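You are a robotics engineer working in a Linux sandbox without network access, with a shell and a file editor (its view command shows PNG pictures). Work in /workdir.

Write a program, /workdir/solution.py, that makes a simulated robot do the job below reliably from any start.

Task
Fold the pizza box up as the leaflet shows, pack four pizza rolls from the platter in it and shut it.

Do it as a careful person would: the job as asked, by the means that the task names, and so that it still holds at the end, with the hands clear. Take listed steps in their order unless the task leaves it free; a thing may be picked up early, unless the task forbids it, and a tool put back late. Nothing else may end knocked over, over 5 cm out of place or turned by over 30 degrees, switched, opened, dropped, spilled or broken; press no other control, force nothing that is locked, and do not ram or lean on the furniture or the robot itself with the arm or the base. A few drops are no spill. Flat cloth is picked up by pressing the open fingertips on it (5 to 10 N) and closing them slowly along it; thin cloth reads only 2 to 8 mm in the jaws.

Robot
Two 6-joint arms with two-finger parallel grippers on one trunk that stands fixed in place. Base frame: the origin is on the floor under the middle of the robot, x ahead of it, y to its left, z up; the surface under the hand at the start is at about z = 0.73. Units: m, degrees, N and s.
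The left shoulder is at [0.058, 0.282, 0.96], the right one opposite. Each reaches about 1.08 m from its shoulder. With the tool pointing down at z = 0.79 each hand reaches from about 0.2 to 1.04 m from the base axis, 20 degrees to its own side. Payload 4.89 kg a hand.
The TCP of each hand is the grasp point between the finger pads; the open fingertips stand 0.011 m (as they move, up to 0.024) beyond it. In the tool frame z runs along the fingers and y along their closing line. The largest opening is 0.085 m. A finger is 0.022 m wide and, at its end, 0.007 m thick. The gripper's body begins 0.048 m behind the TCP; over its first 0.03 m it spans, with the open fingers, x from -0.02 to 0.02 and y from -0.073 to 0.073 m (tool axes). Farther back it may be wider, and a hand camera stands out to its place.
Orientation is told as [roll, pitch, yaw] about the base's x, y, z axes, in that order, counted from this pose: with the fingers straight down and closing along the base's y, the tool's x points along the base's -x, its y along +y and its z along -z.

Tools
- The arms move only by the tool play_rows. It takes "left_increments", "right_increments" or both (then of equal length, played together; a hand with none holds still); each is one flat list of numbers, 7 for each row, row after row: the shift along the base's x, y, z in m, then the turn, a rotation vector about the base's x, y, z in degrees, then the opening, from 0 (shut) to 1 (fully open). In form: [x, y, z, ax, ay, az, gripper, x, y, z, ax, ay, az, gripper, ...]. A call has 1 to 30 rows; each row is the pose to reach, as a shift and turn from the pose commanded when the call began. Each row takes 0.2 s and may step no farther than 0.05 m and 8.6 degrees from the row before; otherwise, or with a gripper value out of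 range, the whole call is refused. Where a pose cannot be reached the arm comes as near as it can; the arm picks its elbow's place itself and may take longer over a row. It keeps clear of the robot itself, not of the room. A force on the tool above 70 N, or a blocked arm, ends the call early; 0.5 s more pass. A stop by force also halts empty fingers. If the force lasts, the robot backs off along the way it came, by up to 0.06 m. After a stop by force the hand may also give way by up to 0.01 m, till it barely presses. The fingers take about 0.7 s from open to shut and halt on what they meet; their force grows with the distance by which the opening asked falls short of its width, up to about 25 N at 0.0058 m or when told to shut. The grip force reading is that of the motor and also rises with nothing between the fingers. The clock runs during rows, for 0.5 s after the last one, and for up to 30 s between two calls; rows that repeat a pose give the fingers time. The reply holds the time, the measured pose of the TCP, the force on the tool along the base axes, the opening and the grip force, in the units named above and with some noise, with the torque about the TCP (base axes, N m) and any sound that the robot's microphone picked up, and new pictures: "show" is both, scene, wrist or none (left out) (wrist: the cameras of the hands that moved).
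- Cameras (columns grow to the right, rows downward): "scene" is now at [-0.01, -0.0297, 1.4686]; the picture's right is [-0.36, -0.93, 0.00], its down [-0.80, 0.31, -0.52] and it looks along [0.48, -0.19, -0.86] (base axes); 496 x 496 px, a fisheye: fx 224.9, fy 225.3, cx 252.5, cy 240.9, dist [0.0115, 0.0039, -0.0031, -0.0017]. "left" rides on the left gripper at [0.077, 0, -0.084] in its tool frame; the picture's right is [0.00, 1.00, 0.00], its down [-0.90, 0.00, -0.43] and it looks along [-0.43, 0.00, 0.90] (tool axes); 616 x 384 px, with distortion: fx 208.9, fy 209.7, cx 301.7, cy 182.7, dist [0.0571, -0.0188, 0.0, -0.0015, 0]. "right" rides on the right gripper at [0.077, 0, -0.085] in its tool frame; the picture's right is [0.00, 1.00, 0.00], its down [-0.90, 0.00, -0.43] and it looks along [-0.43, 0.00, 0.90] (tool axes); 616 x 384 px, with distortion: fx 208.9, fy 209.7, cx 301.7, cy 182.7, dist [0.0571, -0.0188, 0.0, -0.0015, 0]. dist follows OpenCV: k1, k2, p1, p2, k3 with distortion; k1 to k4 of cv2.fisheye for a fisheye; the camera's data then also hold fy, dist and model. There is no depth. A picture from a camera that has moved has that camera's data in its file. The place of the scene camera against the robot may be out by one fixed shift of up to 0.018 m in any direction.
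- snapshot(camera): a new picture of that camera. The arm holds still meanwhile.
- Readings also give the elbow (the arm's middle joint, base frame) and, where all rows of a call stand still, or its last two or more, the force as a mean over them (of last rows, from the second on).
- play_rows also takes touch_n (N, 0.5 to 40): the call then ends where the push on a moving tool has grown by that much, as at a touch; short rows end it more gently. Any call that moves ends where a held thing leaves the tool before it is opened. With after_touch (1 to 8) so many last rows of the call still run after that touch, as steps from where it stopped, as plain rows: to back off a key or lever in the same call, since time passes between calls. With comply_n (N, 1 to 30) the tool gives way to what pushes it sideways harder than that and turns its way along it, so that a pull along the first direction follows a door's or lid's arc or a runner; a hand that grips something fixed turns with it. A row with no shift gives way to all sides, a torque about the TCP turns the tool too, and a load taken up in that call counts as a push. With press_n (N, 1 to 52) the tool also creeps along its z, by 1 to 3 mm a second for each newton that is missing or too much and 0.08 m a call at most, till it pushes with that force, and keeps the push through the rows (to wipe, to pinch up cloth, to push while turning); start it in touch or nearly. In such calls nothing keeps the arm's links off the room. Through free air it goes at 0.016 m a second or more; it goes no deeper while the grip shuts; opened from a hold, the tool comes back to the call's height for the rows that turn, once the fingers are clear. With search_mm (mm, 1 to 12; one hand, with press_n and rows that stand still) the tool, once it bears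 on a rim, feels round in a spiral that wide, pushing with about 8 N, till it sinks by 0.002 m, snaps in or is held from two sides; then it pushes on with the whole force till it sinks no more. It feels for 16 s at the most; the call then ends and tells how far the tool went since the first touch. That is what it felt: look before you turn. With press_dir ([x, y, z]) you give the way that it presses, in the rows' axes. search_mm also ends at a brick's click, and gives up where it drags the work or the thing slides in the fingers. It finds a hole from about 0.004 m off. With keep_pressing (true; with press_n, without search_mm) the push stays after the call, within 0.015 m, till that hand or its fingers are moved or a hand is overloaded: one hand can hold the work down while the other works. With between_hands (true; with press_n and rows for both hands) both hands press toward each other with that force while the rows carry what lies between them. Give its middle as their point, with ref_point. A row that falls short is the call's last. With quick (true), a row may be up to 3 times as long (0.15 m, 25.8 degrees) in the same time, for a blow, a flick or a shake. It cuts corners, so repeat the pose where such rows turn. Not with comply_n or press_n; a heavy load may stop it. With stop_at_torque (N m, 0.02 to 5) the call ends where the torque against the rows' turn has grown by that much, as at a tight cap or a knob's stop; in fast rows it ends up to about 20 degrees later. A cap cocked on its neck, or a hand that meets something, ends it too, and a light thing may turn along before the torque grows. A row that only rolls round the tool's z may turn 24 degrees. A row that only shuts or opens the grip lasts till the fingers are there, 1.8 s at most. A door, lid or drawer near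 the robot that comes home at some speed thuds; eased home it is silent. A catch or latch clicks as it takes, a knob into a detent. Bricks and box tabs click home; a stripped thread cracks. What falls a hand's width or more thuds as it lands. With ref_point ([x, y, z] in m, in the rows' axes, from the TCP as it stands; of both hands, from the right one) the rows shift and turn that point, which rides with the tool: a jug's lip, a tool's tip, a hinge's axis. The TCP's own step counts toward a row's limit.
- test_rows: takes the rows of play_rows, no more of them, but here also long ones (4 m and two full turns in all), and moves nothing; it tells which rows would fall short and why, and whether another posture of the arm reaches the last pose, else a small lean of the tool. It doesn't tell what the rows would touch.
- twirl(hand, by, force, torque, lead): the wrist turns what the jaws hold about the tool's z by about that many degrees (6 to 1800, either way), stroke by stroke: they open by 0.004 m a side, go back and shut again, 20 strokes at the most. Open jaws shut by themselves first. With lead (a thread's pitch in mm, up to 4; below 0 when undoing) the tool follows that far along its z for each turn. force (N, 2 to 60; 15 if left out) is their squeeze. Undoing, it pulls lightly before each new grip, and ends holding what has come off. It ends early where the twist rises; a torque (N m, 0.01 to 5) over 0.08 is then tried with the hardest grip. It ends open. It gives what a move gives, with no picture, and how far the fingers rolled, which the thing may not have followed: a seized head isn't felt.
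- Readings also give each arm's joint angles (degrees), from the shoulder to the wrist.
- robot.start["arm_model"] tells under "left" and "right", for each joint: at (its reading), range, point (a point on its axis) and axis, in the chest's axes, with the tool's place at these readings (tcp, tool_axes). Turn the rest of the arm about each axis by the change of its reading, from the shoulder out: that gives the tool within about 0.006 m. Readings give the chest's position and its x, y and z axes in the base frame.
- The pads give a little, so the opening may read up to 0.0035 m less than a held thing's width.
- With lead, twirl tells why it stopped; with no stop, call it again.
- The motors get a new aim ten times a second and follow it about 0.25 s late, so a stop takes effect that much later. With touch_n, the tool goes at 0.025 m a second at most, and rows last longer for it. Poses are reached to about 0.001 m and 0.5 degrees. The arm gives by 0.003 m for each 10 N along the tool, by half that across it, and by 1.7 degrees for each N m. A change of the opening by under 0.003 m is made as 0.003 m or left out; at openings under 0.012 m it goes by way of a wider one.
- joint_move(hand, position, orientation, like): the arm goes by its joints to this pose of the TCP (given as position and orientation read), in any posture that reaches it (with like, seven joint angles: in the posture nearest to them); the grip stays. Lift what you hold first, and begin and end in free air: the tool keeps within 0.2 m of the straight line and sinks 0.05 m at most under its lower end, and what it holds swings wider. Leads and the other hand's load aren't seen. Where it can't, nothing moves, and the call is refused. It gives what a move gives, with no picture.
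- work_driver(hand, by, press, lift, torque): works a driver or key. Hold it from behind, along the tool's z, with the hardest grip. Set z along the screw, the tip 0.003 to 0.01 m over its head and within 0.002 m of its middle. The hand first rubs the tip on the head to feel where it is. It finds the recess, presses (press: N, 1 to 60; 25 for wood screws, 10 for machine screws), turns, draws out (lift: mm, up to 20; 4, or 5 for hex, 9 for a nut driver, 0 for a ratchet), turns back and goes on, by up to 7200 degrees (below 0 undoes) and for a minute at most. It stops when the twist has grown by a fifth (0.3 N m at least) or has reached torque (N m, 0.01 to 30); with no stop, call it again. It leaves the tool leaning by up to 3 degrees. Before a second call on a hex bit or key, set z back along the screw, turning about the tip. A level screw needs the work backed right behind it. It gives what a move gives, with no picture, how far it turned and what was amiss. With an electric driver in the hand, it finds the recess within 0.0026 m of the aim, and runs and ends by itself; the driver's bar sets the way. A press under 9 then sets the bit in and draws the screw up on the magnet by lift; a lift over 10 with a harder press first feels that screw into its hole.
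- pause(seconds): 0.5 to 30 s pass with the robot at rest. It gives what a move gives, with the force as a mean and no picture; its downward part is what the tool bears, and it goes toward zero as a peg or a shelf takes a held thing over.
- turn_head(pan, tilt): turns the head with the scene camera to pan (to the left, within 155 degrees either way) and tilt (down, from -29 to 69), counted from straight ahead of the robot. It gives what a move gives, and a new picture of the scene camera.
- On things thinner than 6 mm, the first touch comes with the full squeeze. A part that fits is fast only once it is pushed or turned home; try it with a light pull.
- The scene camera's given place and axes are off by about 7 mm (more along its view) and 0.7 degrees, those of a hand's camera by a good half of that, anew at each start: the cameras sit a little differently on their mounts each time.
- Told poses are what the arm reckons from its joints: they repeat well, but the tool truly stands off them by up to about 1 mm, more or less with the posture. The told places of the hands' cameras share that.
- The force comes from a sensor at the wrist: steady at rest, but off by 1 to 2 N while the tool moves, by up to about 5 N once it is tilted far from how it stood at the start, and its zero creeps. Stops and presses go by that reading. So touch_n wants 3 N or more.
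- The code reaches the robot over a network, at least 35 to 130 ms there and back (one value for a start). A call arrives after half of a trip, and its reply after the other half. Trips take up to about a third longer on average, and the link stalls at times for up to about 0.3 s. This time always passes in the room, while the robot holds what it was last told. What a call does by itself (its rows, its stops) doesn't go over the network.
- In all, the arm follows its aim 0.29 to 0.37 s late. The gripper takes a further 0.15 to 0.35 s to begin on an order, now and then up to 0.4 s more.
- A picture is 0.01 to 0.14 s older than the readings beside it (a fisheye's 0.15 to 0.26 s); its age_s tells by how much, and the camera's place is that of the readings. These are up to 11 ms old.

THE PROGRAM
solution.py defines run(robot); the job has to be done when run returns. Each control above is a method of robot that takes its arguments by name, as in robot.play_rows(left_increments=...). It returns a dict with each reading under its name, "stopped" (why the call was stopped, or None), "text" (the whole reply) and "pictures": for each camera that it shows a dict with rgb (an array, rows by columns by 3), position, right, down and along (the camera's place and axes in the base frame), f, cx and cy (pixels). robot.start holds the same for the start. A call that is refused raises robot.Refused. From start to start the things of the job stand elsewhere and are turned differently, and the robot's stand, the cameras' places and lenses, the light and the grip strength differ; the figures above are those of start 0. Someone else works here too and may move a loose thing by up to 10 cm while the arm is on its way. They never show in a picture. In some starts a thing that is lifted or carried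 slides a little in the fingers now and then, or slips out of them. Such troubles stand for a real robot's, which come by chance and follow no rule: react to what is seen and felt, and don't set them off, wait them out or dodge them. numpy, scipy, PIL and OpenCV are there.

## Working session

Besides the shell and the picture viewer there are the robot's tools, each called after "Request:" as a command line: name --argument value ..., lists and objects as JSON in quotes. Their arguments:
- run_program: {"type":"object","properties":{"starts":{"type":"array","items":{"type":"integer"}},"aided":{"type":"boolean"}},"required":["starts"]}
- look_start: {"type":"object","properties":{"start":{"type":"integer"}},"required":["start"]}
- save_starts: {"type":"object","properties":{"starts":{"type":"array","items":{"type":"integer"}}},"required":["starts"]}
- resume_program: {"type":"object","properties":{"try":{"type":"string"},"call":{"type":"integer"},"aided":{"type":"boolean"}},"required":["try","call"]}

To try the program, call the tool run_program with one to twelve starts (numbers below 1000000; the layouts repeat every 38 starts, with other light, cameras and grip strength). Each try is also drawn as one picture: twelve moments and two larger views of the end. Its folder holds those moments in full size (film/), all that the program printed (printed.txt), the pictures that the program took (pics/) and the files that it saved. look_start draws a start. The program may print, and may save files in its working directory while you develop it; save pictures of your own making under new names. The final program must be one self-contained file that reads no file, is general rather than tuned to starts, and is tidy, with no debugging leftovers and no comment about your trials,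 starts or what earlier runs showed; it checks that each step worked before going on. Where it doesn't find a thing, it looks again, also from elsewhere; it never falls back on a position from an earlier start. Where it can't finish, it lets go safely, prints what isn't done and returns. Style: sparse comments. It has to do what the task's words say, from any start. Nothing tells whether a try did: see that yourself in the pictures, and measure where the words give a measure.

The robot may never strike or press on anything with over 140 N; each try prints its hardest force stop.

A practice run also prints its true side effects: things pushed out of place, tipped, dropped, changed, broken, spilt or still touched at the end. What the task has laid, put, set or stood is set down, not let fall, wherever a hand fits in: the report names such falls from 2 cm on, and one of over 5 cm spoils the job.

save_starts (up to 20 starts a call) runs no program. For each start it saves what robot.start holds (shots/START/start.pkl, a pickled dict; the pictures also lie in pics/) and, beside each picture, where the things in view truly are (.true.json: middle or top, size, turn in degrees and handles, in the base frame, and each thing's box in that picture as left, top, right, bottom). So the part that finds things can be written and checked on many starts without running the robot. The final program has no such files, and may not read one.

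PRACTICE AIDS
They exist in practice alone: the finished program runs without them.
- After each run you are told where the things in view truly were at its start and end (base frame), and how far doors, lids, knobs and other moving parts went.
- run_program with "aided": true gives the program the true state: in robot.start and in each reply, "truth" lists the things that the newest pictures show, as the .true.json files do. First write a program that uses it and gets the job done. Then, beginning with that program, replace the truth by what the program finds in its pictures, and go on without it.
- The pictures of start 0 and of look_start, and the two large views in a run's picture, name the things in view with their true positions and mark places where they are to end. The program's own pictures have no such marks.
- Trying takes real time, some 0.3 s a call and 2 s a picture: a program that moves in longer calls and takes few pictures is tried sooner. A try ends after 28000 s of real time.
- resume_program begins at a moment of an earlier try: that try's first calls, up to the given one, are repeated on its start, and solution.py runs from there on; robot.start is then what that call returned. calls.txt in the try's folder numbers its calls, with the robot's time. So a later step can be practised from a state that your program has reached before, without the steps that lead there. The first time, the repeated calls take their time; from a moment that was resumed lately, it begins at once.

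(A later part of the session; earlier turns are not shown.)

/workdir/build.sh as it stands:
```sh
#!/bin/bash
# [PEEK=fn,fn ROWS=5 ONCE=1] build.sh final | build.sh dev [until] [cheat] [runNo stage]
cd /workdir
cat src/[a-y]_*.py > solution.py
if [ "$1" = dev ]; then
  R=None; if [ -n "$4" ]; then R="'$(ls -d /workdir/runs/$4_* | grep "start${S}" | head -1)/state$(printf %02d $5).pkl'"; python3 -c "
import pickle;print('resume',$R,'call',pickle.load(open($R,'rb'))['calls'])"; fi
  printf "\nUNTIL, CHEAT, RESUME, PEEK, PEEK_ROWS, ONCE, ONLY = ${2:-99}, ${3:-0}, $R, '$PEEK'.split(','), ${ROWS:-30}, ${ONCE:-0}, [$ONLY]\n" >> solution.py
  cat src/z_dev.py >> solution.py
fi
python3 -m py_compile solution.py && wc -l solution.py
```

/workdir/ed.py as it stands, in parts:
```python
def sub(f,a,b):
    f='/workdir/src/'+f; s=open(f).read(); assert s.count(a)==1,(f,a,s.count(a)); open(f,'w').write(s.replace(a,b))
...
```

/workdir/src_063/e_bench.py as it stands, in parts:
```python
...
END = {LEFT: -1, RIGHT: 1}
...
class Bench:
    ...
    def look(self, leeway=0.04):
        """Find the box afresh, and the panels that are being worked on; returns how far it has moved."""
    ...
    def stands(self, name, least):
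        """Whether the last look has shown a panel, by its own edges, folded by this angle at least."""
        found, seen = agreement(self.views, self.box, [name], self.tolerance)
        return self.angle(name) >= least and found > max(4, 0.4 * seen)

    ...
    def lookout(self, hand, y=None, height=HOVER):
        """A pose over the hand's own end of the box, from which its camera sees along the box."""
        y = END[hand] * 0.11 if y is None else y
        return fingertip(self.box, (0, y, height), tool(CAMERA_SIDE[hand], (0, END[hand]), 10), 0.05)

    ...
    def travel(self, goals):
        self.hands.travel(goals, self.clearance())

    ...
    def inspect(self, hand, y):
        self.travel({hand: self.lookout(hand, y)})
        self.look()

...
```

View /workdir/tmp/a.png

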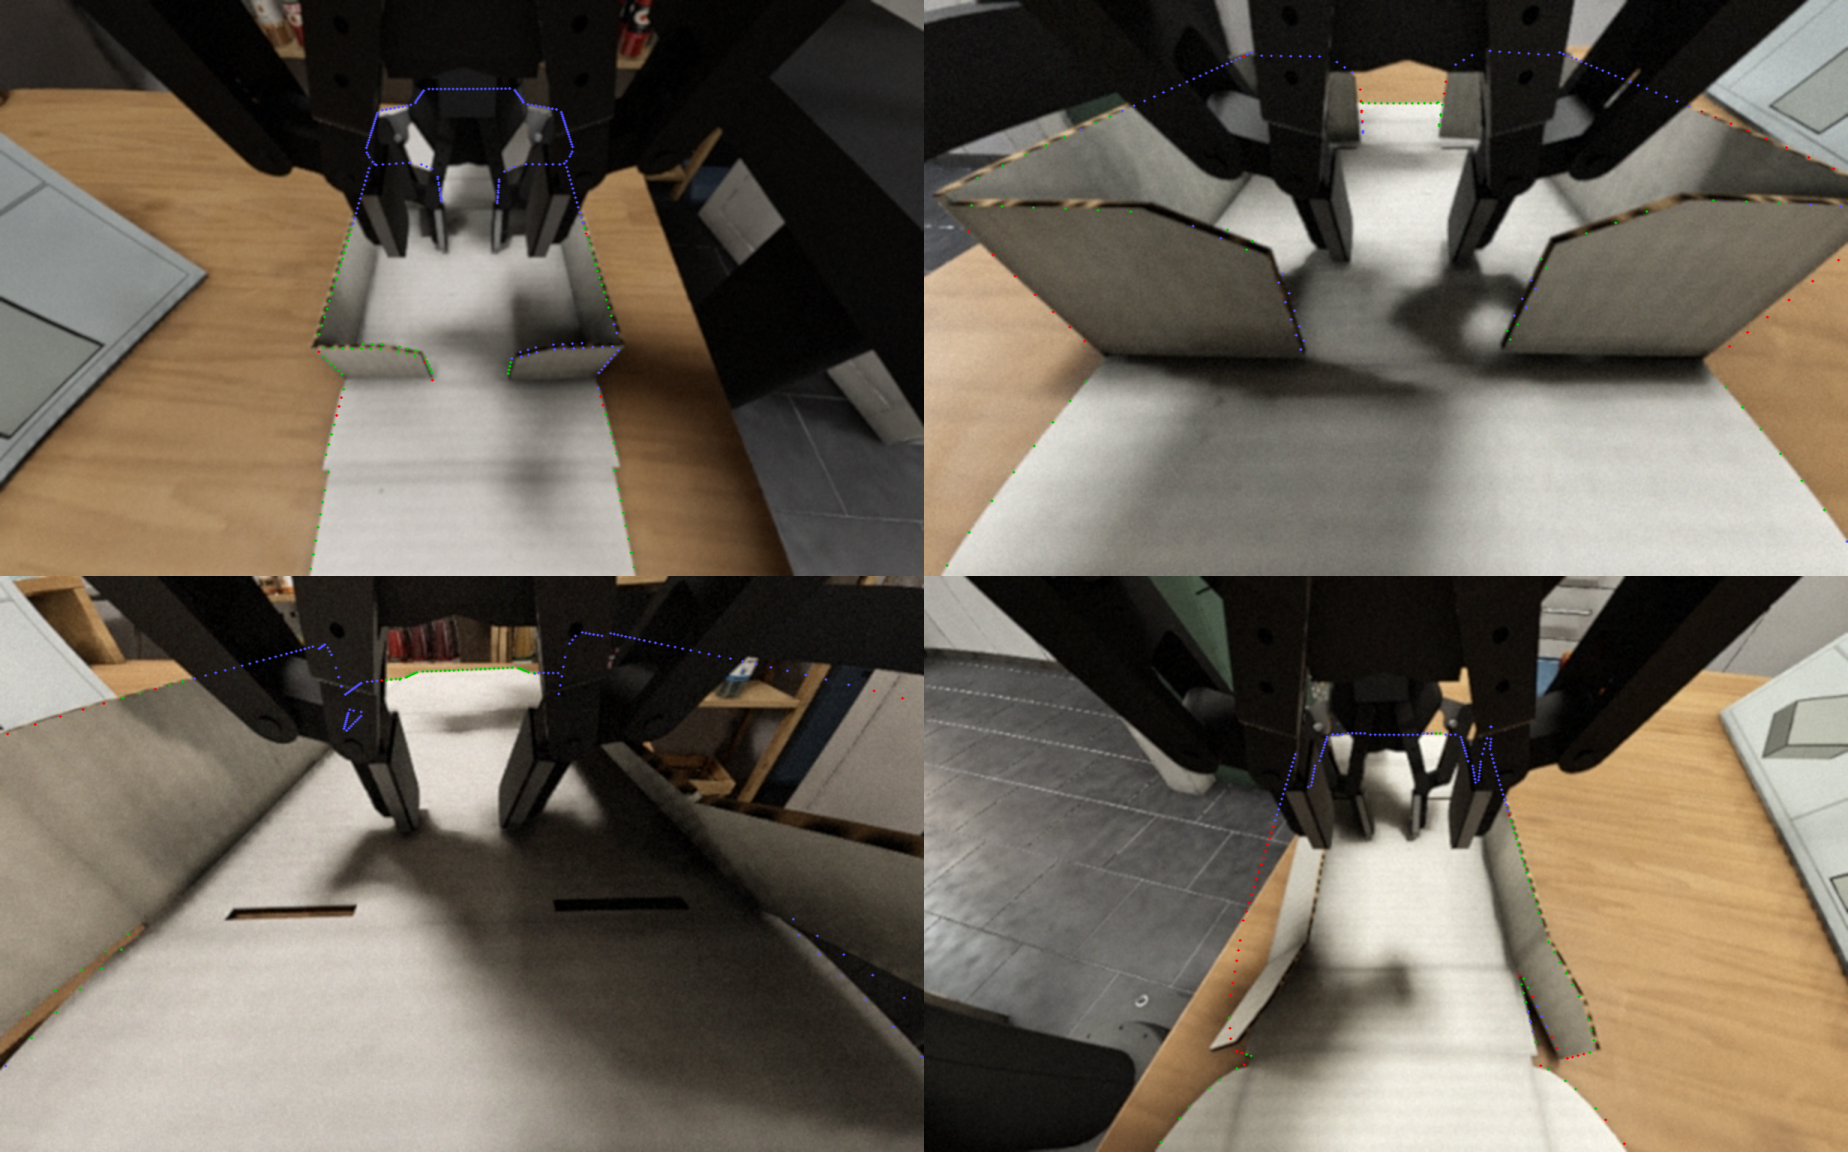

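```bash
cd /workdir; export OMP_NUM_THREADS=1; cat > t32.py <<'E'
from ed import *
sub('e_bench.py',"found > max(4, 0.4 * seen)","found > max(2, 0.4 * seen)")
sub('e_bench.py',"""        self.travel({hand: self.lookout(hand, y)})
        self.look()""","""        \"\"\"Look from above, at each attempt from a little elsewhere, so that the hand's shadow falls differently.\"\"\"
        self.travel({hand: self.lookout(hand, y + END[hand] * 0.012 * self.attempt)})
        self.look()""")
E
python3 t32.py; ./build.sh final; awk 'length>120' solution.py; python3 -m pyflakes solution.py 2>/dev/null | head; grep -nE 'open\(|pickle|truth|print\(|import ' solution.py; grep -n '#' solution.py
```

```text
1762 solution.py
6:import contextlib
7:import itertools
8:import re
10:import cv2
11:import numpy as np
12:from scipy.spatial.transform import Rotation
1574:        print('a roll has slipped out of the fingers')
1751:            print(f'{title}: {setback}')
1760:            print('Not done:', ', '.join(title for title, *_ in STEPS[index:]))
1762:    print('The box is folded, packed and shut.')
72:# ---------------------------------------------------------------- the box
208:# ---------------------------------------------------------------- seeing
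449:    # a lid that is down hides the walls, so these have a say too
478:# ---------------------------------------------------------------- tool poses and reach
538:# ---------------------------------------------------------------- where to work
696:# ---------------------------------------------------------------- moving
764:                # also reported when card springs off a finger, so the caller judges by what it sees and feels
810:# ---------------------------------------------------------------- working on the box
920:            # the creased back wall tips the base up a little while the lid is held flat
993:            # nearly in line with the holding hand, or the push would turn the box
1022:# ---------------------------------------------------------------- finding and placing the blank
1096:        # no hand gets at a front corner, so draw the blank back by its wings first
1190:# ---------------------------------------------------------------- folding
1241:        # a light push makes the lower of the two creases give, which the tabs need to reach their slots
1292:    # the tabs scrape over the base, and rocking the jaws keeps them going
1418:# ---------------------------------------------------------------- packing
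1537:        # a fingertip has come down on the platter's rim, and gets past it closer to the roll
1604:            # too slanted to be set down between the walls: bring it nearer on the platter first
1614:# ---------------------------------------------------------------- shutting
1716:# ---------------------------------------------------------------- the job
```

Request:
run_program --starts '[228,230,233,235,237,240,243,247,251,255,259,263]'

```text
start 228: the program ran to its end; ended at 752 s after 388 calls; force stops 0; side effects: none; picture: runs/064_start228/film.png
truly, at the start (base frame, m): pizza box middle [0.675, -0.1, 0.731], turned 122.0 degrees; pizza roll middle [0.95, 0.065, 0.745], turned -105.0 degrees; pizza box inside top [0.674, -0.101, 0.733], turned 122.0 degrees; pizza roll middle [0.885, 0.13, 0.745], turned 115.0 degrees; pizza roll middle [0.945, 0.189, 0.745], turned 45.0 degrees; pizza roll middle [1.01, 0.124, 0.745], turned -175.0 degrees; pizza box left back ear middle [0.634, -0.257, 0.731], turned to 0.0 degrees (shut 90.0, open 0.0); pizza box left lid wing middle [0.53, -0.309, 0.731], turned to 0.0 degrees (shut 90.0, open 0.0); pizza box back wall middle [0.575, -0.162, 0.731], turned to -0.0 degrees (shut 90.0, open 0.0); pizza box left side middle [0.734, -0.196, 0.731], turned to 0.0 degrees (shut 90.0, open 0.0); pizza box lid middle [0.48, -0.22, 0.731], turned to 0.0 degrees (shut 90.0, open 0.0); pizza box lid flap middle [0.388, -0.277, 0.731], turned to 0.0 degrees (shut 90.0, open 0.0); pizza box right front ear middle [0.717, 0.057, 0.731], turned to -0.0 degrees (shut 90.0, open 0.0); pizza box leaflet middle [0.952, -0.225, 0.863], turned -134.0 degrees; pizza box right back ear middle [0.517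, -0.066, 0.731], turned to 0.0 degrees (shut 90.0, open 0.0); pizza box right lid wing middle [0.424, -0.135, 0.731], turned to 0.0 degrees (shut 90.0, open 0.0)
truly, at the end (base frame, m): pizza box wall top middle [0.657, -0.01, 0.783], turned to 80.8 degrees (shut 90.0, open 0.0); pizza box front wall middle [0.659, -0.007, 0.757], turned to 89.5 degrees (shut 90.0, open 0.0); pizza box inner wall middle [0.655, -0.014, 0.758], turned to 98.3 degrees (shut 90.0, open 0.0); pizza box back wall middle [0.564, -0.164, 0.757], turned to 90.5 degrees (shut 90.0, open 0.0); pizza box lid middle [0.609, -0.09, 0.781], turned to 90.8 degrees (shut 90.0, open 0.0); pizza box right lid wing middle [0.539, -0.045, 0.761], turned to 88.0 degrees (shut 90.0, open 0.0); pizza box left lid wing middle [0.681, -0.13, 0.761], turned to 87.9 degrees (shut 90.0, open 0.0); pizza box right side middle [0.537, -0.041, 0.757], turned to 89.9 degrees (shut 90.0, open 0.0); pizza box left side middle [0.685, -0.131, 0.757], turned to 89.6 degrees (shut 90.0, open 0.0); platter middle [0.948, 0.127, 0.735], turned -135.0 degrees; pizza box leaflet middle [0.952, -0.225, 0.863], turned -134.0 degrees
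truly, parts that move: pizza box left back ear turns from 90 (shut) to 0 (open) degrees: 0 at the start, -28.2 to 152.4 on the way, 90 at the end; pizza box left lid wing turns from 90 (shut) to 0 (open) degrees: 0 at the start, 0 to 113.5 on the way, 87.9 at the end; pizza box back wall turns from 90 (shut) to 0 (open) degrees: -0 at the start, -0.1 to 90.5 on the way, 90.5 at the end; pizza box left side turns from 90 (shut) to 0 (open) degrees: 0 at the start, 0 to 146.9 on the way, 89.6 at the end; pizza box lid turns from 90 (shut) to 0 (open) degrees: 0 at the start, -1.1 to 90.8 on the way, 90.8 at the end; pizza box lid flap turns from 90 (shut) to 0 (open) degrees: 0 at the start, 0 to 172 on the way, 102.5 at the end; pizza box right front ear turns from 90 (shut) to 0 (open) degrees: -0 at the start, -41.7 to 152.4 on the way, 89.6 at the end; pizza box right back ear turns from 90 (shut) to 0 (open) degrees: 0 at the start, -41.6 to 151.3 on the way, 90 at the end
The box is folded, packed and shut.

start 230: the program ran to its end; ended at 657 s after 337 calls; force stops 0; side effects: none; picture: runs/064_start230/film.png
truly, at the start (base frame, m): pizza box middle [0.796, -0.133, 0.731], turned 118.0 degrees; pizza roll middle [0.868, 0.14, 0.745], turned 126.0 degrees; pizza box inside top [0.795, -0.134, 0.733], turned 118.0 degrees; pizza roll middle [0.945, 0.089, 0.745], turned -94.0 degrees; pizza roll middle [0.915, 0.209, 0.745], turned 56.0 degrees; pizza roll middle [0.991, 0.158, 0.745], turned -164.0 degrees; pizza box lid middle [0.595, -0.242, 0.731], turned to 0.0 degrees (shut 90.0, open 0.0); pizza box back wall middle [0.693, -0.189, 0.731], turned to -0.0 degrees (shut 90.0, open 0.0); pizza box right lid wing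 middle [0.543, -0.154, 0.731], turned to 0.0 degrees (shut 90.0, open 0.0); pizza box right back ear middle [0.64, -0.09, 0.731], turned to 0.0 degrees (shut 90.0, open 0.0); pizza box left lid wing middle [0.64, -0.333, 0.731], turned to 0.0 degrees (shut 90.0, open 0.0); pizza box left back ear middle [0.747, -0.287, 0.731], turned to 0.0 degrees (shut 90.0, open 0.0); pizza box lid flap middle [0.5, -0.293, 0.731], turned to 0.0 degrees (shut 90.0, open 0.0); pizza box right side middle [0.743, -0.034, 0.731], turned to 0.0 degrees (shut 90.0, open 0.0); pizza box left side middle [0.85, -0.231, 0.731], turned to 0.0 degrees (shut 90.0, open 0.0); pizza box front wall middle [0.9, -0.077, 0.731], turned to -0.0 degrees (shut 90.0, open 0.0)
truly, at the end (base frame, m): pizza box wall top middle [0.691, -0.035, 0.783], turned to 81.7 degrees (shut 90.0, open 0.0); pizza box front wall middle [0.693, -0.032, 0.757], turned to 89.5 degrees (shut 90.0, open 0.0); pizza box inner wall middle [0.689, -0.039, 0.758], turned to 97.4 degrees (shut 90.0, open 0.0); pizza box back wall middle [0.604, -0.193, 0.757], turned to 90.5 degrees (shut 90.0, open 0.0); pizza box lid middle [0.646, -0.117, 0.78], turned to 90.9 degrees (shut 90.0, open 0.0); pizza box left lid wing middle [0.72, -0.154, 0.76], turned to 87.9 degrees (shut 90.0, open 0.0); pizza box right lid wing middle [0.575, -0.074, 0.76], turned to 88.0 degrees (shut 90.0, open 0.0); pizza box left side middle [0.724, -0.155, 0.757], turned to 89.6 degrees (shut 90.0, open 0.0); pizza box right side middle [0.573, -0.071, 0.757], turned to 89.9 degrees (shut 90.0, open 0.0); platter middle [0.93, 0.149, 0.735], turned -124.0 degrees
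truly, parts that move: pizza box lid turns from 90 (shut) to 0 (open) degrees: 0 at the start, -1.4 to 90.9 on the way, 90.9 at the end; pizza box back wall turns from 90 (shut) to 0 (open) degrees: -0 at the start, -0.1 to 90.5 on the way, 90.5 at the end; pizza box right lid wing turns from 90 (shut) to 0 (open) degrees: 0 at the start, 0 to 115.4 on the way, 88 at the end; pizza box right back ear turns from 90 (shut) to 0 (open) degrees: 0 at the start, -37.4 to 150.3 on the way, 90 at the end; pizza box left lid wing turns from 90 (shut) to 0 (open) degrees: 0 at the start, 0 to 112.4 on the way, 87.9 at the end; pizza box left back ear turns from 90 (shut) to 0 (open) degrees: 0 at the start, -27.9 to 151.9 on the way, 90 at the end; pizza box lid flap turns from 90 (shut) to 0 (open) degrees: 0 at the start, 0 to 172 on the way, 102.5 at the end; pizza box right side turns from 90 (shut) to 0 (open) degrees: 0 at the start, 0 to 149 on the way, 89.9 at the end
The box is folded, packed and shut.

start 233: the program ran to its end; ended at 658 s after 328 calls; force stops 0; side effects: none; picture: runs/064_start233/film.png
truly, at the start (base frame, m): pizza box middle [0.491, 0.242, 0.731], turned -170.0 degrees; pizza roll middle [0.56, 0.665, 0.745], turned 23.0 degrees; pizza box inside top [0.491, 0.241, 0.733], turned -170.0 degrees; pizza roll middle [0.466, 0.583, 0.745], turned 173.0 degrees; pizza roll middle [0.477, 0.675, 0.745], turned -47.0 degrees; pizza roll middle [0.549, 0.573, 0.745], turned -117.0 degrees; pizza box lid middle [0.529, 0.016, 0.731], turned to 0.0 degrees (shut 90.0, open 0.0); pizza box left lid wing middle [0.63, 0.03, 0.731], turned to 0.0 degrees (shut 90.0, open 0.0); pizza box lid flap middle [0.547, -0.09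, 0.731], turned to 0.0 degrees (shut 90.0, open 0.0); platter middle [0.513, 0.624, 0.735], turned -7.0 degrees; pizza box right lid wing middle [0.429, -0.004, 0.731], turned to 0.0 degrees (shut 90.0, open 0.0); pizza box back wall middle [0.51, 0.127, 0.731], turned to -0.0 degrees (shut 90.0, open 0.0); pizza box left back ear middle [0.621, 0.146, 0.731], turned to 0.0 degrees (shut 90.0, open 0.0); pizza box right back ear middle [0.4, 0.109, 0.731], turned to 0.0 degrees (shut 90.0, open 0.0); pizza box inner wall middle [0.462, 0.414, 0.731], turned to 0.0 degrees (shut 90.0, open 0.0); pizza box wall top middle [0.466, 0.386, 0.731], turned to -0.0 degrees (shut 90.0, open 0.0)
truly, at the end (base frame, m): pizza box wall top middle [0.459, 0.214, 0.783], turned to 81.4 degrees (shut 90.0, open 0.0); pizza box front wall middle [0.459, 0.217, 0.757], turned to 89.5 degrees (shut 90.0, open 0.0); pizza box inner wall middle [0.459, 0.21, 0.758], turned to 97.7 degrees (shut 90.0, open 0.0); pizza box back wall middle [0.463, 0.034, 0.757], turned to 90.5 degrees (shut 90.0, open 0.0); pizza box lid flap middle [0.459, 0.202, 0.759], turned to 102.6 degrees (shut 90.0, open 0.0); pizza box lid middle [0.461, 0.121, 0.781], turned to 90.5 degrees (shut 90.0, open 0.0); pizza box left lid wing middle [0.543, 0.126, 0.761], turned to 87.9 degrees (shut 90.0, open 0.0); pizza box right side middle [0.374, 0.124, 0.757], turned to 90.0 degrees (shut 90.0, open 0.0); pizza box left side middle [0.547, 0.127, 0.757], turned to 89.5 degrees (shut 90.0, open 0.0); pizza box leaflet middle [0.778, 0.341, 0.863], turned -75.0 degrees; platter middle [0.513, 0.624, 0.735], turned -7.0 degrees
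truly, parts that move: pizza box lid turns from 90 (shut) to 0 (open) degrees: 0 at the start, -1.5 to 90.5 on the way, 90.5 at the end; pizza box left lid wing turns from 90 (shut) to 0 (open) degrees: 0 at the start, 0 to 110 on the way, 87.9 at the end; pizza box lid flap turns from 90 (shut) to 0 (open) degrees: 0 at the start, 0 to 172 on the way, 102.6 at the end; pizza box right lid wing turns from 90 (shut) to 0 (open) degrees: 0 at the start, 0 to 115.8 on the way, 88 at the end; pizza box back wall turns from 90 (shut) to 0 (open) degrees: -0 at the start, -0 to 90.5 on the way, 90.5 at the end; pizza box left back ear turns from 90 (shut) to 0 (open) degrees: 0 at the start, -27.6 to 152.8 on the way, 90 at the end; pizza box right back ear turns from 90 (shut) to 0 (open) degrees: 0 at the start, -47.9 to 153.7 on the way, 90 at the end; pizza box inner wall turns from 90 (shut) to 0 (open) degrees: 0 at the start, -1.2 to 108.5 on the way, 97.7 at the end
The box is folded, packed and shut.

start 235: the program ran to its end; ended at 701 s after 351 calls; force stops 0; side effects: none; picture: runs/064_start235/film.png
truly, at the start (base frame, m): pizza box middle [0.75, -0.082, 0.731], turned 119.0 degrees; pizza roll middle [0.987, 0.185, 0.745], turned -36.0 degrees; pizza box inside top [0.748, -0.083, 0.733], turned 119.0 degrees; pizza roll middle [0.934, 0.11, 0.745], turned 104.0 degrees; pizza roll middle [0.865, 0.159, 0.745], turned 174.0 degrees; pizza roll middle [0.919, 0.234, 0.745], turned 34.0 degrees; pizza box left back ear middle [0.701, -0.236, 0.731], turned to 0.0 degrees (shut 90.0, open 0.0); pizza box left side middle [0.803, -0.18, 0.731], turned to 0.0 degrees (shut 90.0, open 0.0); pizza box left lid wing middle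 [0.594, -0.283, 0.731], turned to 0.0 degrees (shut 90.0, open 0.0); pizza box back wall middle [0.647, -0.138, 0.731], turned to -0.0 degrees (shut 90.0, open 0.0); pizza box leaflet middle [0.971, -0.279, 0.863], turned -131.0 degrees; pizza box lid middle [0.548, -0.191, 0.731], turned to 0.0 degrees (shut 90.0, open 0.0); pizza box left front ear middle [0.907, -0.124, 0.731], turned to -0.0 degrees (shut 90.0, open 0.0); pizza box right back ear middle [0.594, -0.039, 0.731], turned to 0.0 degrees (shut 90.0, open 0.0); pizza box front wall middle [0.853, -0.026, 0.731], turned to -0.0 degrees (shut 90.0, open 0.0); pizza box lid flap middle [0.454, -0.243, 0.731], turned to 0.0 degrees (shut 90.0, open 0.0)
truly, at the end (base frame, m): pizza box wall top middle [0.688, 0.016, 0.783], turned to 80.7 degrees (shut 90.0, open 0.0); pizza box front wall middle [0.69, 0.019, 0.757], turned to 89.5 degrees (shut 90.0, open 0.0); pizza box inner wall middle [0.686, 0.012, 0.758], turned to 98.4 degrees (shut 90.0, open 0.0); pizza box back wall middle [0.597, -0.139, 0.757], turned to 90.5 degrees (shut 90.0, open 0.0); pizza box lid flap middle [0.682, 0.006, 0.759], turned to 102.6 degrees (shut 90.0, open 0.0); pizza box lid middle [0.641, -0.065, 0.781], turned to 90.5 degrees (shut 90.0, open 0.0); pizza box right lid wing middle [0.571, -0.02, 0.761], turned to 87.9 degrees (shut 90.0, open 0.0); pizza box left lid wing middle [0.714, -0.104, 0.761], turned to 87.9 degrees (shut 90.0, open 0.0); pizza box right side middle [0.568, -0.017, 0.757], turned to 89.3 degrees (shut 90.0, open 0.0); pizza box left side middle [0.718, -0.105, 0.757], turned to 89.3 degrees (shut 90.0, open 0.0); platter middle [0.926, 0.172, 0.735], turned 144.0 degrees; pizza box leaflet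 middle [0.971, -0.279, 0.863], turned -131.0 degrees
truly, parts that move: pizza box left back ear turns from 90 (shut) to 0 (open) degrees: 0 at the start, -27.9 to 150.6 on the way, 90 at the end; pizza box left side turns from 90 (shut) to 0 (open) degrees: 0 at the start, 0 to 146.7 on the way, 89.3 at the end; pizza box left lid wing turns from 90 (shut) to 0 (open) degrees: 0 at the start, 0 to 112.1 on the way, 87.9 at the end; pizza box back wall turns from 90 (shut) to 0 (open) degrees: -0 at the start, -0.1 to 90.5 on the way, 90.5 at the end; pizza box lid turns from 90 (shut) to 0 (open) degrees: 0 at the start, -1.1 to 90.5 on the way, 90.5 at the end; pizza box left front ear turns from 90 (shut) to 0 (open) degrees: -0 at the start, -27.9 to 151 on the way, 89.6 at the end; pizza box right back ear turns from 90 (shut) to 0 (open) degrees: 0 at the start, -31.7 to 151.6 on the way, 90 at the end; pizza box front wall turns from 90 (shut) to 0 (open) degrees: -0 at the start, -0 to 90.3 on the way, 89.5 at the end
The box is folded, packed and shut.

start 237: the program ran to its end; ended at 706 s after 361 calls; force stops 0; side effects: none; picture: runs/064_start237/film.png
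truly, at the start (base frame, m): pizza box middle [0.699, -0.061, 0.731], turned 171.0 degrees; pizza roll middle [1.029, 0.166, 0.745], turned -64.0 degrees; pizza box inside top [0.699, -0.062, 0.733], turned 171.0 degrees; pizza roll middle [0.971, 0.105, 0.745], turned -134.0 degrees; pizza roll middle [0.904, 0.169, 0.745], turned 6.0 degrees; pizza roll middle [0.962, 0.23, 0.745], turned 76.0 degrees; pizza box back wall middle [0.681, -0.176, 0.731], turned to -0.0 degrees (shut 90.0, open 0.0); pizza box lid middle [0.663, -0.287, 0.731], turned to 0.0 degrees (shut 90.0, open 0.0); pizza box right back ear middle [0.57, -0.158, 0.731], turned to 0.0 degrees (shut 90.0, open 0.0); pizza box right lid wing middle [0.562, -0.274, 0.731], turned to 0.0 degrees (shut 90.0, open 0.0); pizza box right front ear middle [0.608, 0.073, 0.731], turned to -0.0 degrees (shut 90.0, open 0.0); pizza box left lid wing middle [0.763, -0.306, 0.731], turned to 0.0 degrees (shut 90.0, open 0.0); pizza box left back ear middle [0.791, -0.194, 0.731], turned to 0.0 degrees (shut 90.0, open 0.0); pizza box lid flap middle [0.646, -0.393, 0.731], turned to 0.0 degrees (shut 90.0, open 0.0); pizza box right side middle [0.589, -0.043, 0.731], turned to 0.0 degrees (shut 90.0, open 0.0); pizza box inner wall middle [0.727, 0.112, 0.731], turned to 0.0 degrees (shut 90.0, open 0.0)
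truly, at the end (base frame, m): pizza box wall top middle [0.674, 0.012, 0.783], turned to 80.6 degrees (shut 90.0, open 0.0); pizza box back wall middle [0.591, -0.148, 0.757], turned to 90.5 degrees (shut 90.0, open 0.0); pizza box front wall middle [0.675, 0.015, 0.757], turned to 89.5 degrees (shut 90.0, open 0.0); pizza box inner wall middle [0.672, 0.008, 0.758], turned to 98.5 degrees (shut 90.0, open 0.0); pizza box lid flap middle [0.669, 0.001, 0.76], turned to 102.6 degrees (shut 90.0, open 0.0); pizza box lid middle [0.631, -0.071, 0.781], turned to 90.2 degrees (shut 90.0, open 0.0); pizza box left lid wing middle [0.706, -0.106, 0.761], turned to 87.9 degrees (shut 90.0, open 0.0); pizza box right side middle [0.556, -0.027, 0.757], turned to 89.7 degrees (shut 90.0, open 0.0); pizza box left side middle [0.71, -0.107, 0.757], turned to 89.5 degrees (shut 90.0, open 0.0); platter middle [0.967, 0.167, 0.735], turned 46.0 degrees
truly, parts that move: pizza box back wall turns from 90 (shut) to 0 (open) degrees: -0 at the start, -0.1 to 90.5 on the way, 90.5 at the end; pizza box lid turns from 90 (shut) to 0 (open) degrees: 0 at the start, -1.1 to 90.2 on the way, 90.2 at the end; pizza box right back ear turns from 90 (shut) to 0 (open) degrees: 0 at the start, -33.1 to 151.4 on the way, 90 at the end; pizza box right lid wing turns from 90 (shut) to 0 (open) degrees: 0 at the start, 0 to 112.5 on the way, 87.9 at the end; pizza box right front ear turns from 90 (shut) to 0 (open) degrees: -0 at the start, -33.1 to 151.9 on the way, 89.6 at the end; pizza box left lid wing turns from 90 (shut) to 0 (open) degrees: 0 at the start, 0 to 115.9 on the way, 87.9 at the end; pizza box left back ear turns from 90 (shut) to 0 (open) degrees: 0 at the start, -29.7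 to 151.2 on the way, 90 at the end; pizza box lid flap turns from 90 (shut) to 0 (open) degrees: 0 at the start, 0 to 172 on the way, 102.6 at the end
The box is folded, packed and shut.

start 240: the program ran to its end; ended at 699 s after 370 calls; force stops 0; side effects: none; picture: runs/064_start240/film.png
truly, at the start (base frame, m): pizza box middle [0.435, 0.255, 0.731], turned -169.0 degrees; pizza roll middle [0.507, 0.668, 0.745], turned 93.0 degrees; pizza box inside top [0.435, 0.254, 0.733], turned -169.0 degrees; pizza roll middle [0.599, 0.672, 0.745], turned -127.0 degrees; pizza roll middle [0.511, 0.584, 0.745], turned 163.0 degrees; pizza roll middle [0.603, 0.588, 0.745], turned -57.0 degrees; pizza box inner wall middle [0.401, 0.427, 0.731], turned to 0.0 degrees (shut 90.0, open 0.0); pizza box wall top middle [0.406, 0.399, 0.731], turned to -0.0 degrees (shut 90.0, open 0.0); pizza box front wall middle [0.412, 0.37, 0.731], turned to -0.0 degrees (shut 90.0, open 0.0); pizza box right front ear middle [0.302, 0.349, 0.731], turned to -0.0 degrees (shut 90.0, open 0.0); platter middle [0.555, 0.628, 0.735], turned -87.0 degrees; pizza box back wall middle [0.458, 0.14, 0.731], turned to -0.0 degrees (shut 90.0, open 0.0); pizza box left front ear middle [0.522, 0.393, 0.731], turned to -0.0 degrees (shut 90.0, open 0.0); pizza box lid middle [0.48, 0.031, 0.731], turned to 0.0 degrees (shut 90.0, open 0.0); pizza box right lid wing middle [0.381, 0.007, 0.731], turned to 0.0 degrees (shut 90.0, open 0.0); pizza box right back ear middle [0.348, 0.119, 0.731], turned to 0.0 degrees (shut 90.0, open 0.0)
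truly, at the end (base frame, m): pizza box wall top middle [0.514, 0.15, 0.783], turned to 81.6 degrees (shut 90.0, open 0.0); pizza box back wall middle [0.49, -0.028, 0.757], turned to 90.5 degrees (shut 90.0, open 0.0); pizza box front wall middle [0.514, 0.153, 0.757], turned to 89.5 degrees (shut 90.0, open 0.0); pizza box inner wall middle [0.513, 0.146, 0.758], turned to 97.5 degrees (shut 90.0, open 0.0); pizza box lid middle [0.501, 0.058, 0.781], turned to 90.2 degrees (shut 90.0, open 0.0); pizza box right lid wing middle [0.42, 0.072, 0.761], turned to 87.9 degrees (shut 90.0, open 0.0); pizza box left lid wing middle [0.584, 0.05, 0.761], turned to 87.9 degrees (shut 90.0, open 0.0); pizza box right side middle [0.416, 0.074, 0.757], turned to 89.6 degrees (shut 90.0, open 0.0); pizza box left side middle [0.588, 0.051, 0.757], turned to 89.7 degrees (shut 90.0, open 0.0); pizza box leaflet middle [0.811, 0.324, 0.863], turned -102.0 degrees
truly, parts that move: pizza box inner wall turns from 90 (shut) to 0 (open) degrees: 0 at the start, -1.3 to 108.8 on the way, 97.5 at the end; pizza box wall top turns from 90 (shut) to 0 (open) degrees: -0 at the start, -0 to 147.9 on the way, 81.6 at the end; pizza box front wall turns from 90 (shut) to 0 (open) degrees: -0 at the start, -0 to 90 on the way, 89.5 at the end; pizza box right front ear turns from 90 (shut) to 0 (open) degrees: -0 at the start, -28.1 to 152.7 on the way, 89.6 at the end; pizza box back wall turns from 90 (shut) to 0 (open) degrees: -0 at the start, -0.1 to 90.5 on the way, 90.5 at the end; pizza box left front ear turns from 90 (shut) to 0 (open) degrees: -0 at the start, -31.2 to 150.2 on the way, 89.6 at the end; pizza box lid turns from 90 (shut) to 0 (open) degrees: 0 at the start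, -1.6 to 90.2 on the way, 90.2 at the end; pizza box right lid wing turns from 90 (shut) to 0 (open) degrees: 0 at the start, 0 to 111.6 on the way, 87.9 at the end
a roll has slipped out of the fingers
The box is folded, packed and shut.

start 243: the program ran to its end; ended at 681 s after 334 calls; force stops 0; side effects: none; picture: runs/064_start243/film.png
truly, at the start (base frame, m): pizza box middle [0.676, -0.042, 0.731], turned 155.0 degrees; pizza roll middle [0.805, 0.289, 0.745], turned -1.0 degrees; pizza box inside top [0.675, -0.043, 0.733], turned 155.0 degrees; pizza roll middle [0.928, 0.27, 0.745], turned -71.0 degrees; pizza roll middle [0.863, 0.217, 0.745], turned -141.0 degrees; pizza roll middle [0.87, 0.342, 0.745], turned 69.0 degrees; pizza box right back ear middle [0.525, -0.1, 0.731], turned to 0.0 degrees (shut 90.0, open 0.0); pizza box back wall middle [0.626, -0.148, 0.731], turned to -0.0 degrees (shut 90.0, open 0.0); pizza box right side middle [0.574, 0.006, 0.731], turned to 0.0 degrees (shut 90.0, open 0.0); pizza box right lid wing middle [0.485, -0.209, 0.731], turned to 0.0 degrees (shut 90.0, open 0.0); pizza box lid middle [0.578, -0.249, 0.731], turned to 0.0 degrees (shut 90.0, open 0.0); pizza box left back ear middle [0.728, -0.195, 0.731], turned to 0.0 degrees (shut 90.0, open 0.0); pizza box right front ear middle [0.624, 0.112, 0.731], turned to -0.0 degrees (shut 90.0, open 0.0); pizza box left side middle [0.777, -0.089, 0.731], turned to 0.0 degrees (shut 90.0, open 0.0); pizza box left lid wing middle [0.669, -0.296, 0.731], turned to 0.0 degrees (shut 90.0, open 0.0); pizza box front wall middle [0.726, 0.064, 0.731], turned to -0.0 degrees (shut 90.0, open 0.0)
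truly, at the end (base frame, m): pizza box wall top middle [0.641, 0.078, 0.783], turned to 80.7 degrees (shut 90.0, open 0.0); pizza box front wall middle [0.642, 0.081, 0.757], turned to 89.5 degrees (shut 90.0, open 0.0); pizza box inner wall middle [0.639, 0.075, 0.758], turned to 98.4 degrees (shut 90.0, open 0.0); pizza box lid flap middle [0.636, 0.067, 0.76], turned to 102.6 degrees (shut 90.0, open 0.0); pizza box back wall middle [0.567, -0.086, 0.757], turned to 90.5 degrees (shut 90.0, open 0.0); pizza box lid middle [0.603, -0.007, 0.782], turned to 90.2 degrees (shut 90.0, open 0.0); pizza box right lid wing middle [0.529, 0.03, 0.762], turned to 87.8 degrees (shut 90.0, open 0.0); pizza box left lid wing middle [0.68, -0.038, 0.762], turned to 87.8 degrees (shut 90.0, open 0.0); pizza box right side middle [0.525, 0.033, 0.757], turned to 89.3 degrees (shut 90.0, open 0.0); pizza box left side middle [0.684, -0.038, 0.757], turned to 89.3 degrees (shut 90.0, open 0.0); platter middle [0.866, 0.279, 0.735], turned 39.0 degrees; pizza box leaflet middle [0.958, -0.209, 0.863], turned -123.0 degrees
truly, parts that move: pizza box right back ear turns from 90 (shut) to 0 (open) degrees: 0 at the start, -27.9 to 150.4 on the way, 90 at the end; pizza box back wall turns from 90 (shut) to 0 (open) degrees: -0 at the start, -0.1 to 90.5 on the way, 90.5 at the end; pizza box right side turns from 90 (shut) to 0 (open) degrees: 0 at the start, 0 to 146.8 on the way, 89.3 at the end; pizza box right lid wing turns from 90 (shut) to 0 (open) degrees: 0 at the start, 0 to 111.9 on the way, 87.8 at the end; pizza box lid turns from 90 (shut) to 0 (open) degrees: 0 at the start, -1.3 to 90.2 on the way, 90.2 at the end; pizza box left back ear turns from 90 (shut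) to 0 (open) degrees: 0 at the start, -27.9 to 150.7 on the way, 90 at the end; pizza box right front ear turns from 90 (shut) to 0 (open) degrees: -0 at the start, -27.9 to 153.9 on the way, 89.6 at the end; pizza box left side turns from 90 (shut) to 0 (open) degrees: 0 at the start, 0 to 146.7 on the way, 89.3 at the end
The box is folded, packed and shut.

start 247: the program ran to its end; ended at 666 s after 343 calls; force stops 0; side effects: none; picture: runs/064_start247/film.png
truly, at the start (base frame, m): pizza box middle [0.689, -0.18, 0.731], turned 133.0 degrees; pizza roll middle [0.868, 0.074, 0.745], turned 16.0 degrees; pizza box inside top [0.688, -0.181, 0.733], turned 133.0 degrees; pizza roll middle [0.944, 0.023, 0.745], turned -124.0 degrees; pizza roll middle [0.915, 0.144, 0.745], turned 86.0 degrees; pizza roll middle [0.991, 0.093, 0.745], turned -54.0 degrees; pizza box back wall middle [0.604, -0.261, 0.731], turned to -0.0 degrees (shut 90.0, open 0.0); pizza box right front ear middle [0.698, -0.018, 0.731], turned to -0.0 degrees (shut 90.0, open 0.0); pizza box right back ear middle [0.527, -0.179, 0.731], turned to 0.0 degrees (shut 90.0, open 0.0); pizza box lid middle [0.522, -0.338, 0.731], turned to 0.0 degrees (shut 90.0, open 0.0); pizza box right lid wing middle [0.45, -0.266, 0.731], turned to 0.0 degrees (shut 90.0, open 0.0); pizza box right side middle [0.612, -0.099, 0.731], turned to 0.0 degrees (shut 90.0, open 0.0); pizza box left back ear middle [0.681, -0.342, 0.731], turned to 0.0 degrees (shut 90.0, open 0.0); pizza box left lid wing middle [0.59, -0.414, 0.731], turned to 0.0 degrees (shut 90.0, open 0.0); pizza box left side middle [0.766, -0.262, 0.731], turned to 0.0 degrees (shut 90.0, open 0.0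); pizza box lid flap middle [0.444, -0.411, 0.731], turned to 0.0 degrees (shut 90.0, open 0.0)
truly, at the end (base frame, m): pizza box wall top middle [0.68, -0.016, 0.783], turned to 81.4 degrees (shut 90.0, open 0.0); pizza box front wall middle [0.682, -0.013, 0.757], turned to 89.5 degrees (shut 90.0, open 0.0); pizza box inner wall middle [0.678, -0.019, 0.758], turned to 97.7 degrees (shut 90.0, open 0.0); pizza box back wall middle [0.587, -0.17, 0.757], turned to 90.5 degrees (shut 90.0, open 0.0); pizza box lid middle [0.632, -0.095, 0.781], turned to 90.7 degrees (shut 90.0, open 0.0); pizza box left lid wing middle [0.705, -0.136, 0.761], turned to 87.9 degrees (shut 90.0, open 0.0); pizza box left side middle [0.709, -0.136, 0.757], turned to 89.3 degrees (shut 90.0, open 0.0); pizza box right side middle [0.561, -0.047, 0.757], turned to 89.9 degrees (shut 90.0, open 0.0); platter middle [0.929, 0.083, 0.735], turned 56.0 degrees
truly, parts that move: pizza box back wall turns from 90 (shut) to 0 (open) degrees: -0 at the start, -0.1 to 90.5 on the way, 90.5 at the end; pizza box right front ear turns from 90 (shut) to 0 (open) degrees: -0 at the start, -49.2 to 151.9 on the way, 89.6 at the end; pizza box right back ear turns from 90 (shut) to 0 (open) degrees: 0 at the start, -49.2 to 151.1 on the way, 90 at the end; pizza box lid turns from 90 (shut) to 0 (open) degrees: 0 at the start, -1.1 to 90.7 on the way, 90.7 at the end; pizza box right lid wing turns from 90 (shut) to 0 (open) degrees: 0 at the start, 0 to 115.3 on the way, 88 at the end; pizza box right side turns from 90 (shut) to 0 (open) degrees: 0 at the start, 0 to 152.1 on the way, 89.9 at the end; pizza box left back ear turns from 90 (shut) to 0 (open) degrees: 0 at the start, -27.9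 to 151.8 on the way, 90 at the end; pizza box left lid wing turns from 90 (shut) to 0 (open) degrees: 0 at the start, 0 to 113.4 on the way, 87.9 at the end
fold the left wing: the card slipped off the finger
The box is folded, packed and shut.

start 251: the program ran to its end; ended at 700 s after 338 calls; force stops 0; side effects: none; picture: runs/064_start251/film.png
truly, at the start (base frame, m): pizza box middle [0.676, -0.211, 0.731], turned 118.0 degrees; pizza roll middle [0.932, 0.028, 0.745], turned 176.0 degrees; pizza box inside top [0.674, -0.212, 0.733], turned 118.0 degrees; pizza roll middle [0.878, 0.102, 0.745], turned 36.0 degrees; pizza roll middle [0.864, -0.022, 0.745], turned -114.0 degrees; pizza roll middle [0.81, 0.052, 0.745], turned 106.0 degrees; pizza box left back ear middle [0.625, -0.365, 0.731], turned to 0.0 degrees (shut 90.0, open 0.0); pizza box left side middle [0.728, -0.31, 0.731], turned to 0.0 degrees (shut 90.0, open 0.0); pizza box back wall middle [0.572, -0.266, 0.731], turned to -0.0 degrees (shut 90.0, open 0.0); pizza box leaflet middle [0.932, -0.399, 0.863], turned -132.0 degrees; pizza box left lid wing middle [0.518, -0.41, 0.731], turned to 0.0 degrees (shut 90.0, open 0.0); pizza box left front ear middle [0.832, -0.255, 0.731], turned to -0.0 degrees (shut 90.0, open 0.0); platter middle [0.871, 0.04, 0.735], turned -144.0 degrees; pizza box lid middle [0.473, -0.318, 0.731], turned to 0.0 degrees (shut 90.0, open 0.0); pizza box front wall middle [0.779, -0.156, 0.731], turned to -0.0 degrees (shut 90.0, open 0.0); pizza box right back ear middle [0.52, -0.167, 0.731], turned to 0.0 degrees (shut 90.0, open 0.0)
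truly, at the end (base frame, m): pizza box wall top middle [0.75, -0.043, 0.783], turned to 81.1 degrees (shut 90.0, open 0.0); pizza box front wall middle [0.752, -0.04, 0.757], turned to 89.5 degrees (shut 90.0, open 0.0); pizza box back wall middle [0.636, -0.182, 0.757], turned to 90.5 degrees (shut 90.0, open 0.0); pizza box inner wall middle [0.747, -0.046, 0.758], turned to 98.0 degrees (shut 90.0, open 0.0); pizza box lid middle [0.691, -0.115, 0.782], turned to 90.2 degrees (shut 90.0, open 0.0); pizza box right lid wing middle [0.629, -0.06, 0.762], turned to 88.0 degrees (shut 90.0, open 0.0); pizza box left lid wing middle [0.757, -0.165, 0.762], turned to 87.9 degrees (shut 90.0, open 0.0); platter middle [0.871, 0.04, 0.735], turned -144.0 degrees; pizza box right side middle [0.627, -0.057, 0.757], turned to 90.0 degrees (shut 90.0, open 0.0); pizza box left side middle [0.761, -0.166, 0.757], turned to 89.8 degrees (shut 90.0, open 0.0); pizza box leaflet middle [0.932, -0.399, 0.863], turned -132.0 degrees
truly, parts that move: pizza box left back ear turns from 90 (shut) to 0 (open) degrees: 0 at the start, -33.5 to 151.1 on the way, 90 at the end; pizza box left side turns from 90 (shut) to 0 (open) degrees: 0 at the start, 0 to 148.2 on the way, 89.8 at the end; pizza box back wall turns from 90 (shut) to 0 (open) degrees: -0 at the start, -0.3 to 90.5 on the way, 90.5 at the end; pizza box left lid wing turns from 90 (shut) to 0 (open) degrees: 0 at the start, 0 to 112.8 on the way, 87.9 at the end; pizza box left front ear turns from 90 (shut) to 0 (open) degrees: -0 at the start, -33.6 to 151.3 on the way, 89.6 at the end; pizza box lid turns from 90 (shut) to 0 (open) degrees: 0 at the start, -1.2 to 90.2 on the way, 90.2 at the end; pizza box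 front wall turns from 90 (shut) to 0 (open) degrees: -0 at the start, -0 to 90.4 on the way, 89.5 at the end; pizza box right back ear turns from 90 (shut) to 0 (open) degrees: 0 at the start, -34.7 to 151.3 on the way, 90 at the end
The box is folded, packed and shut.

start 255: the program ran to its end; ended at 692 s after 348 calls; force stops 0; side effects: none; picture: runs/064_start255/film.png
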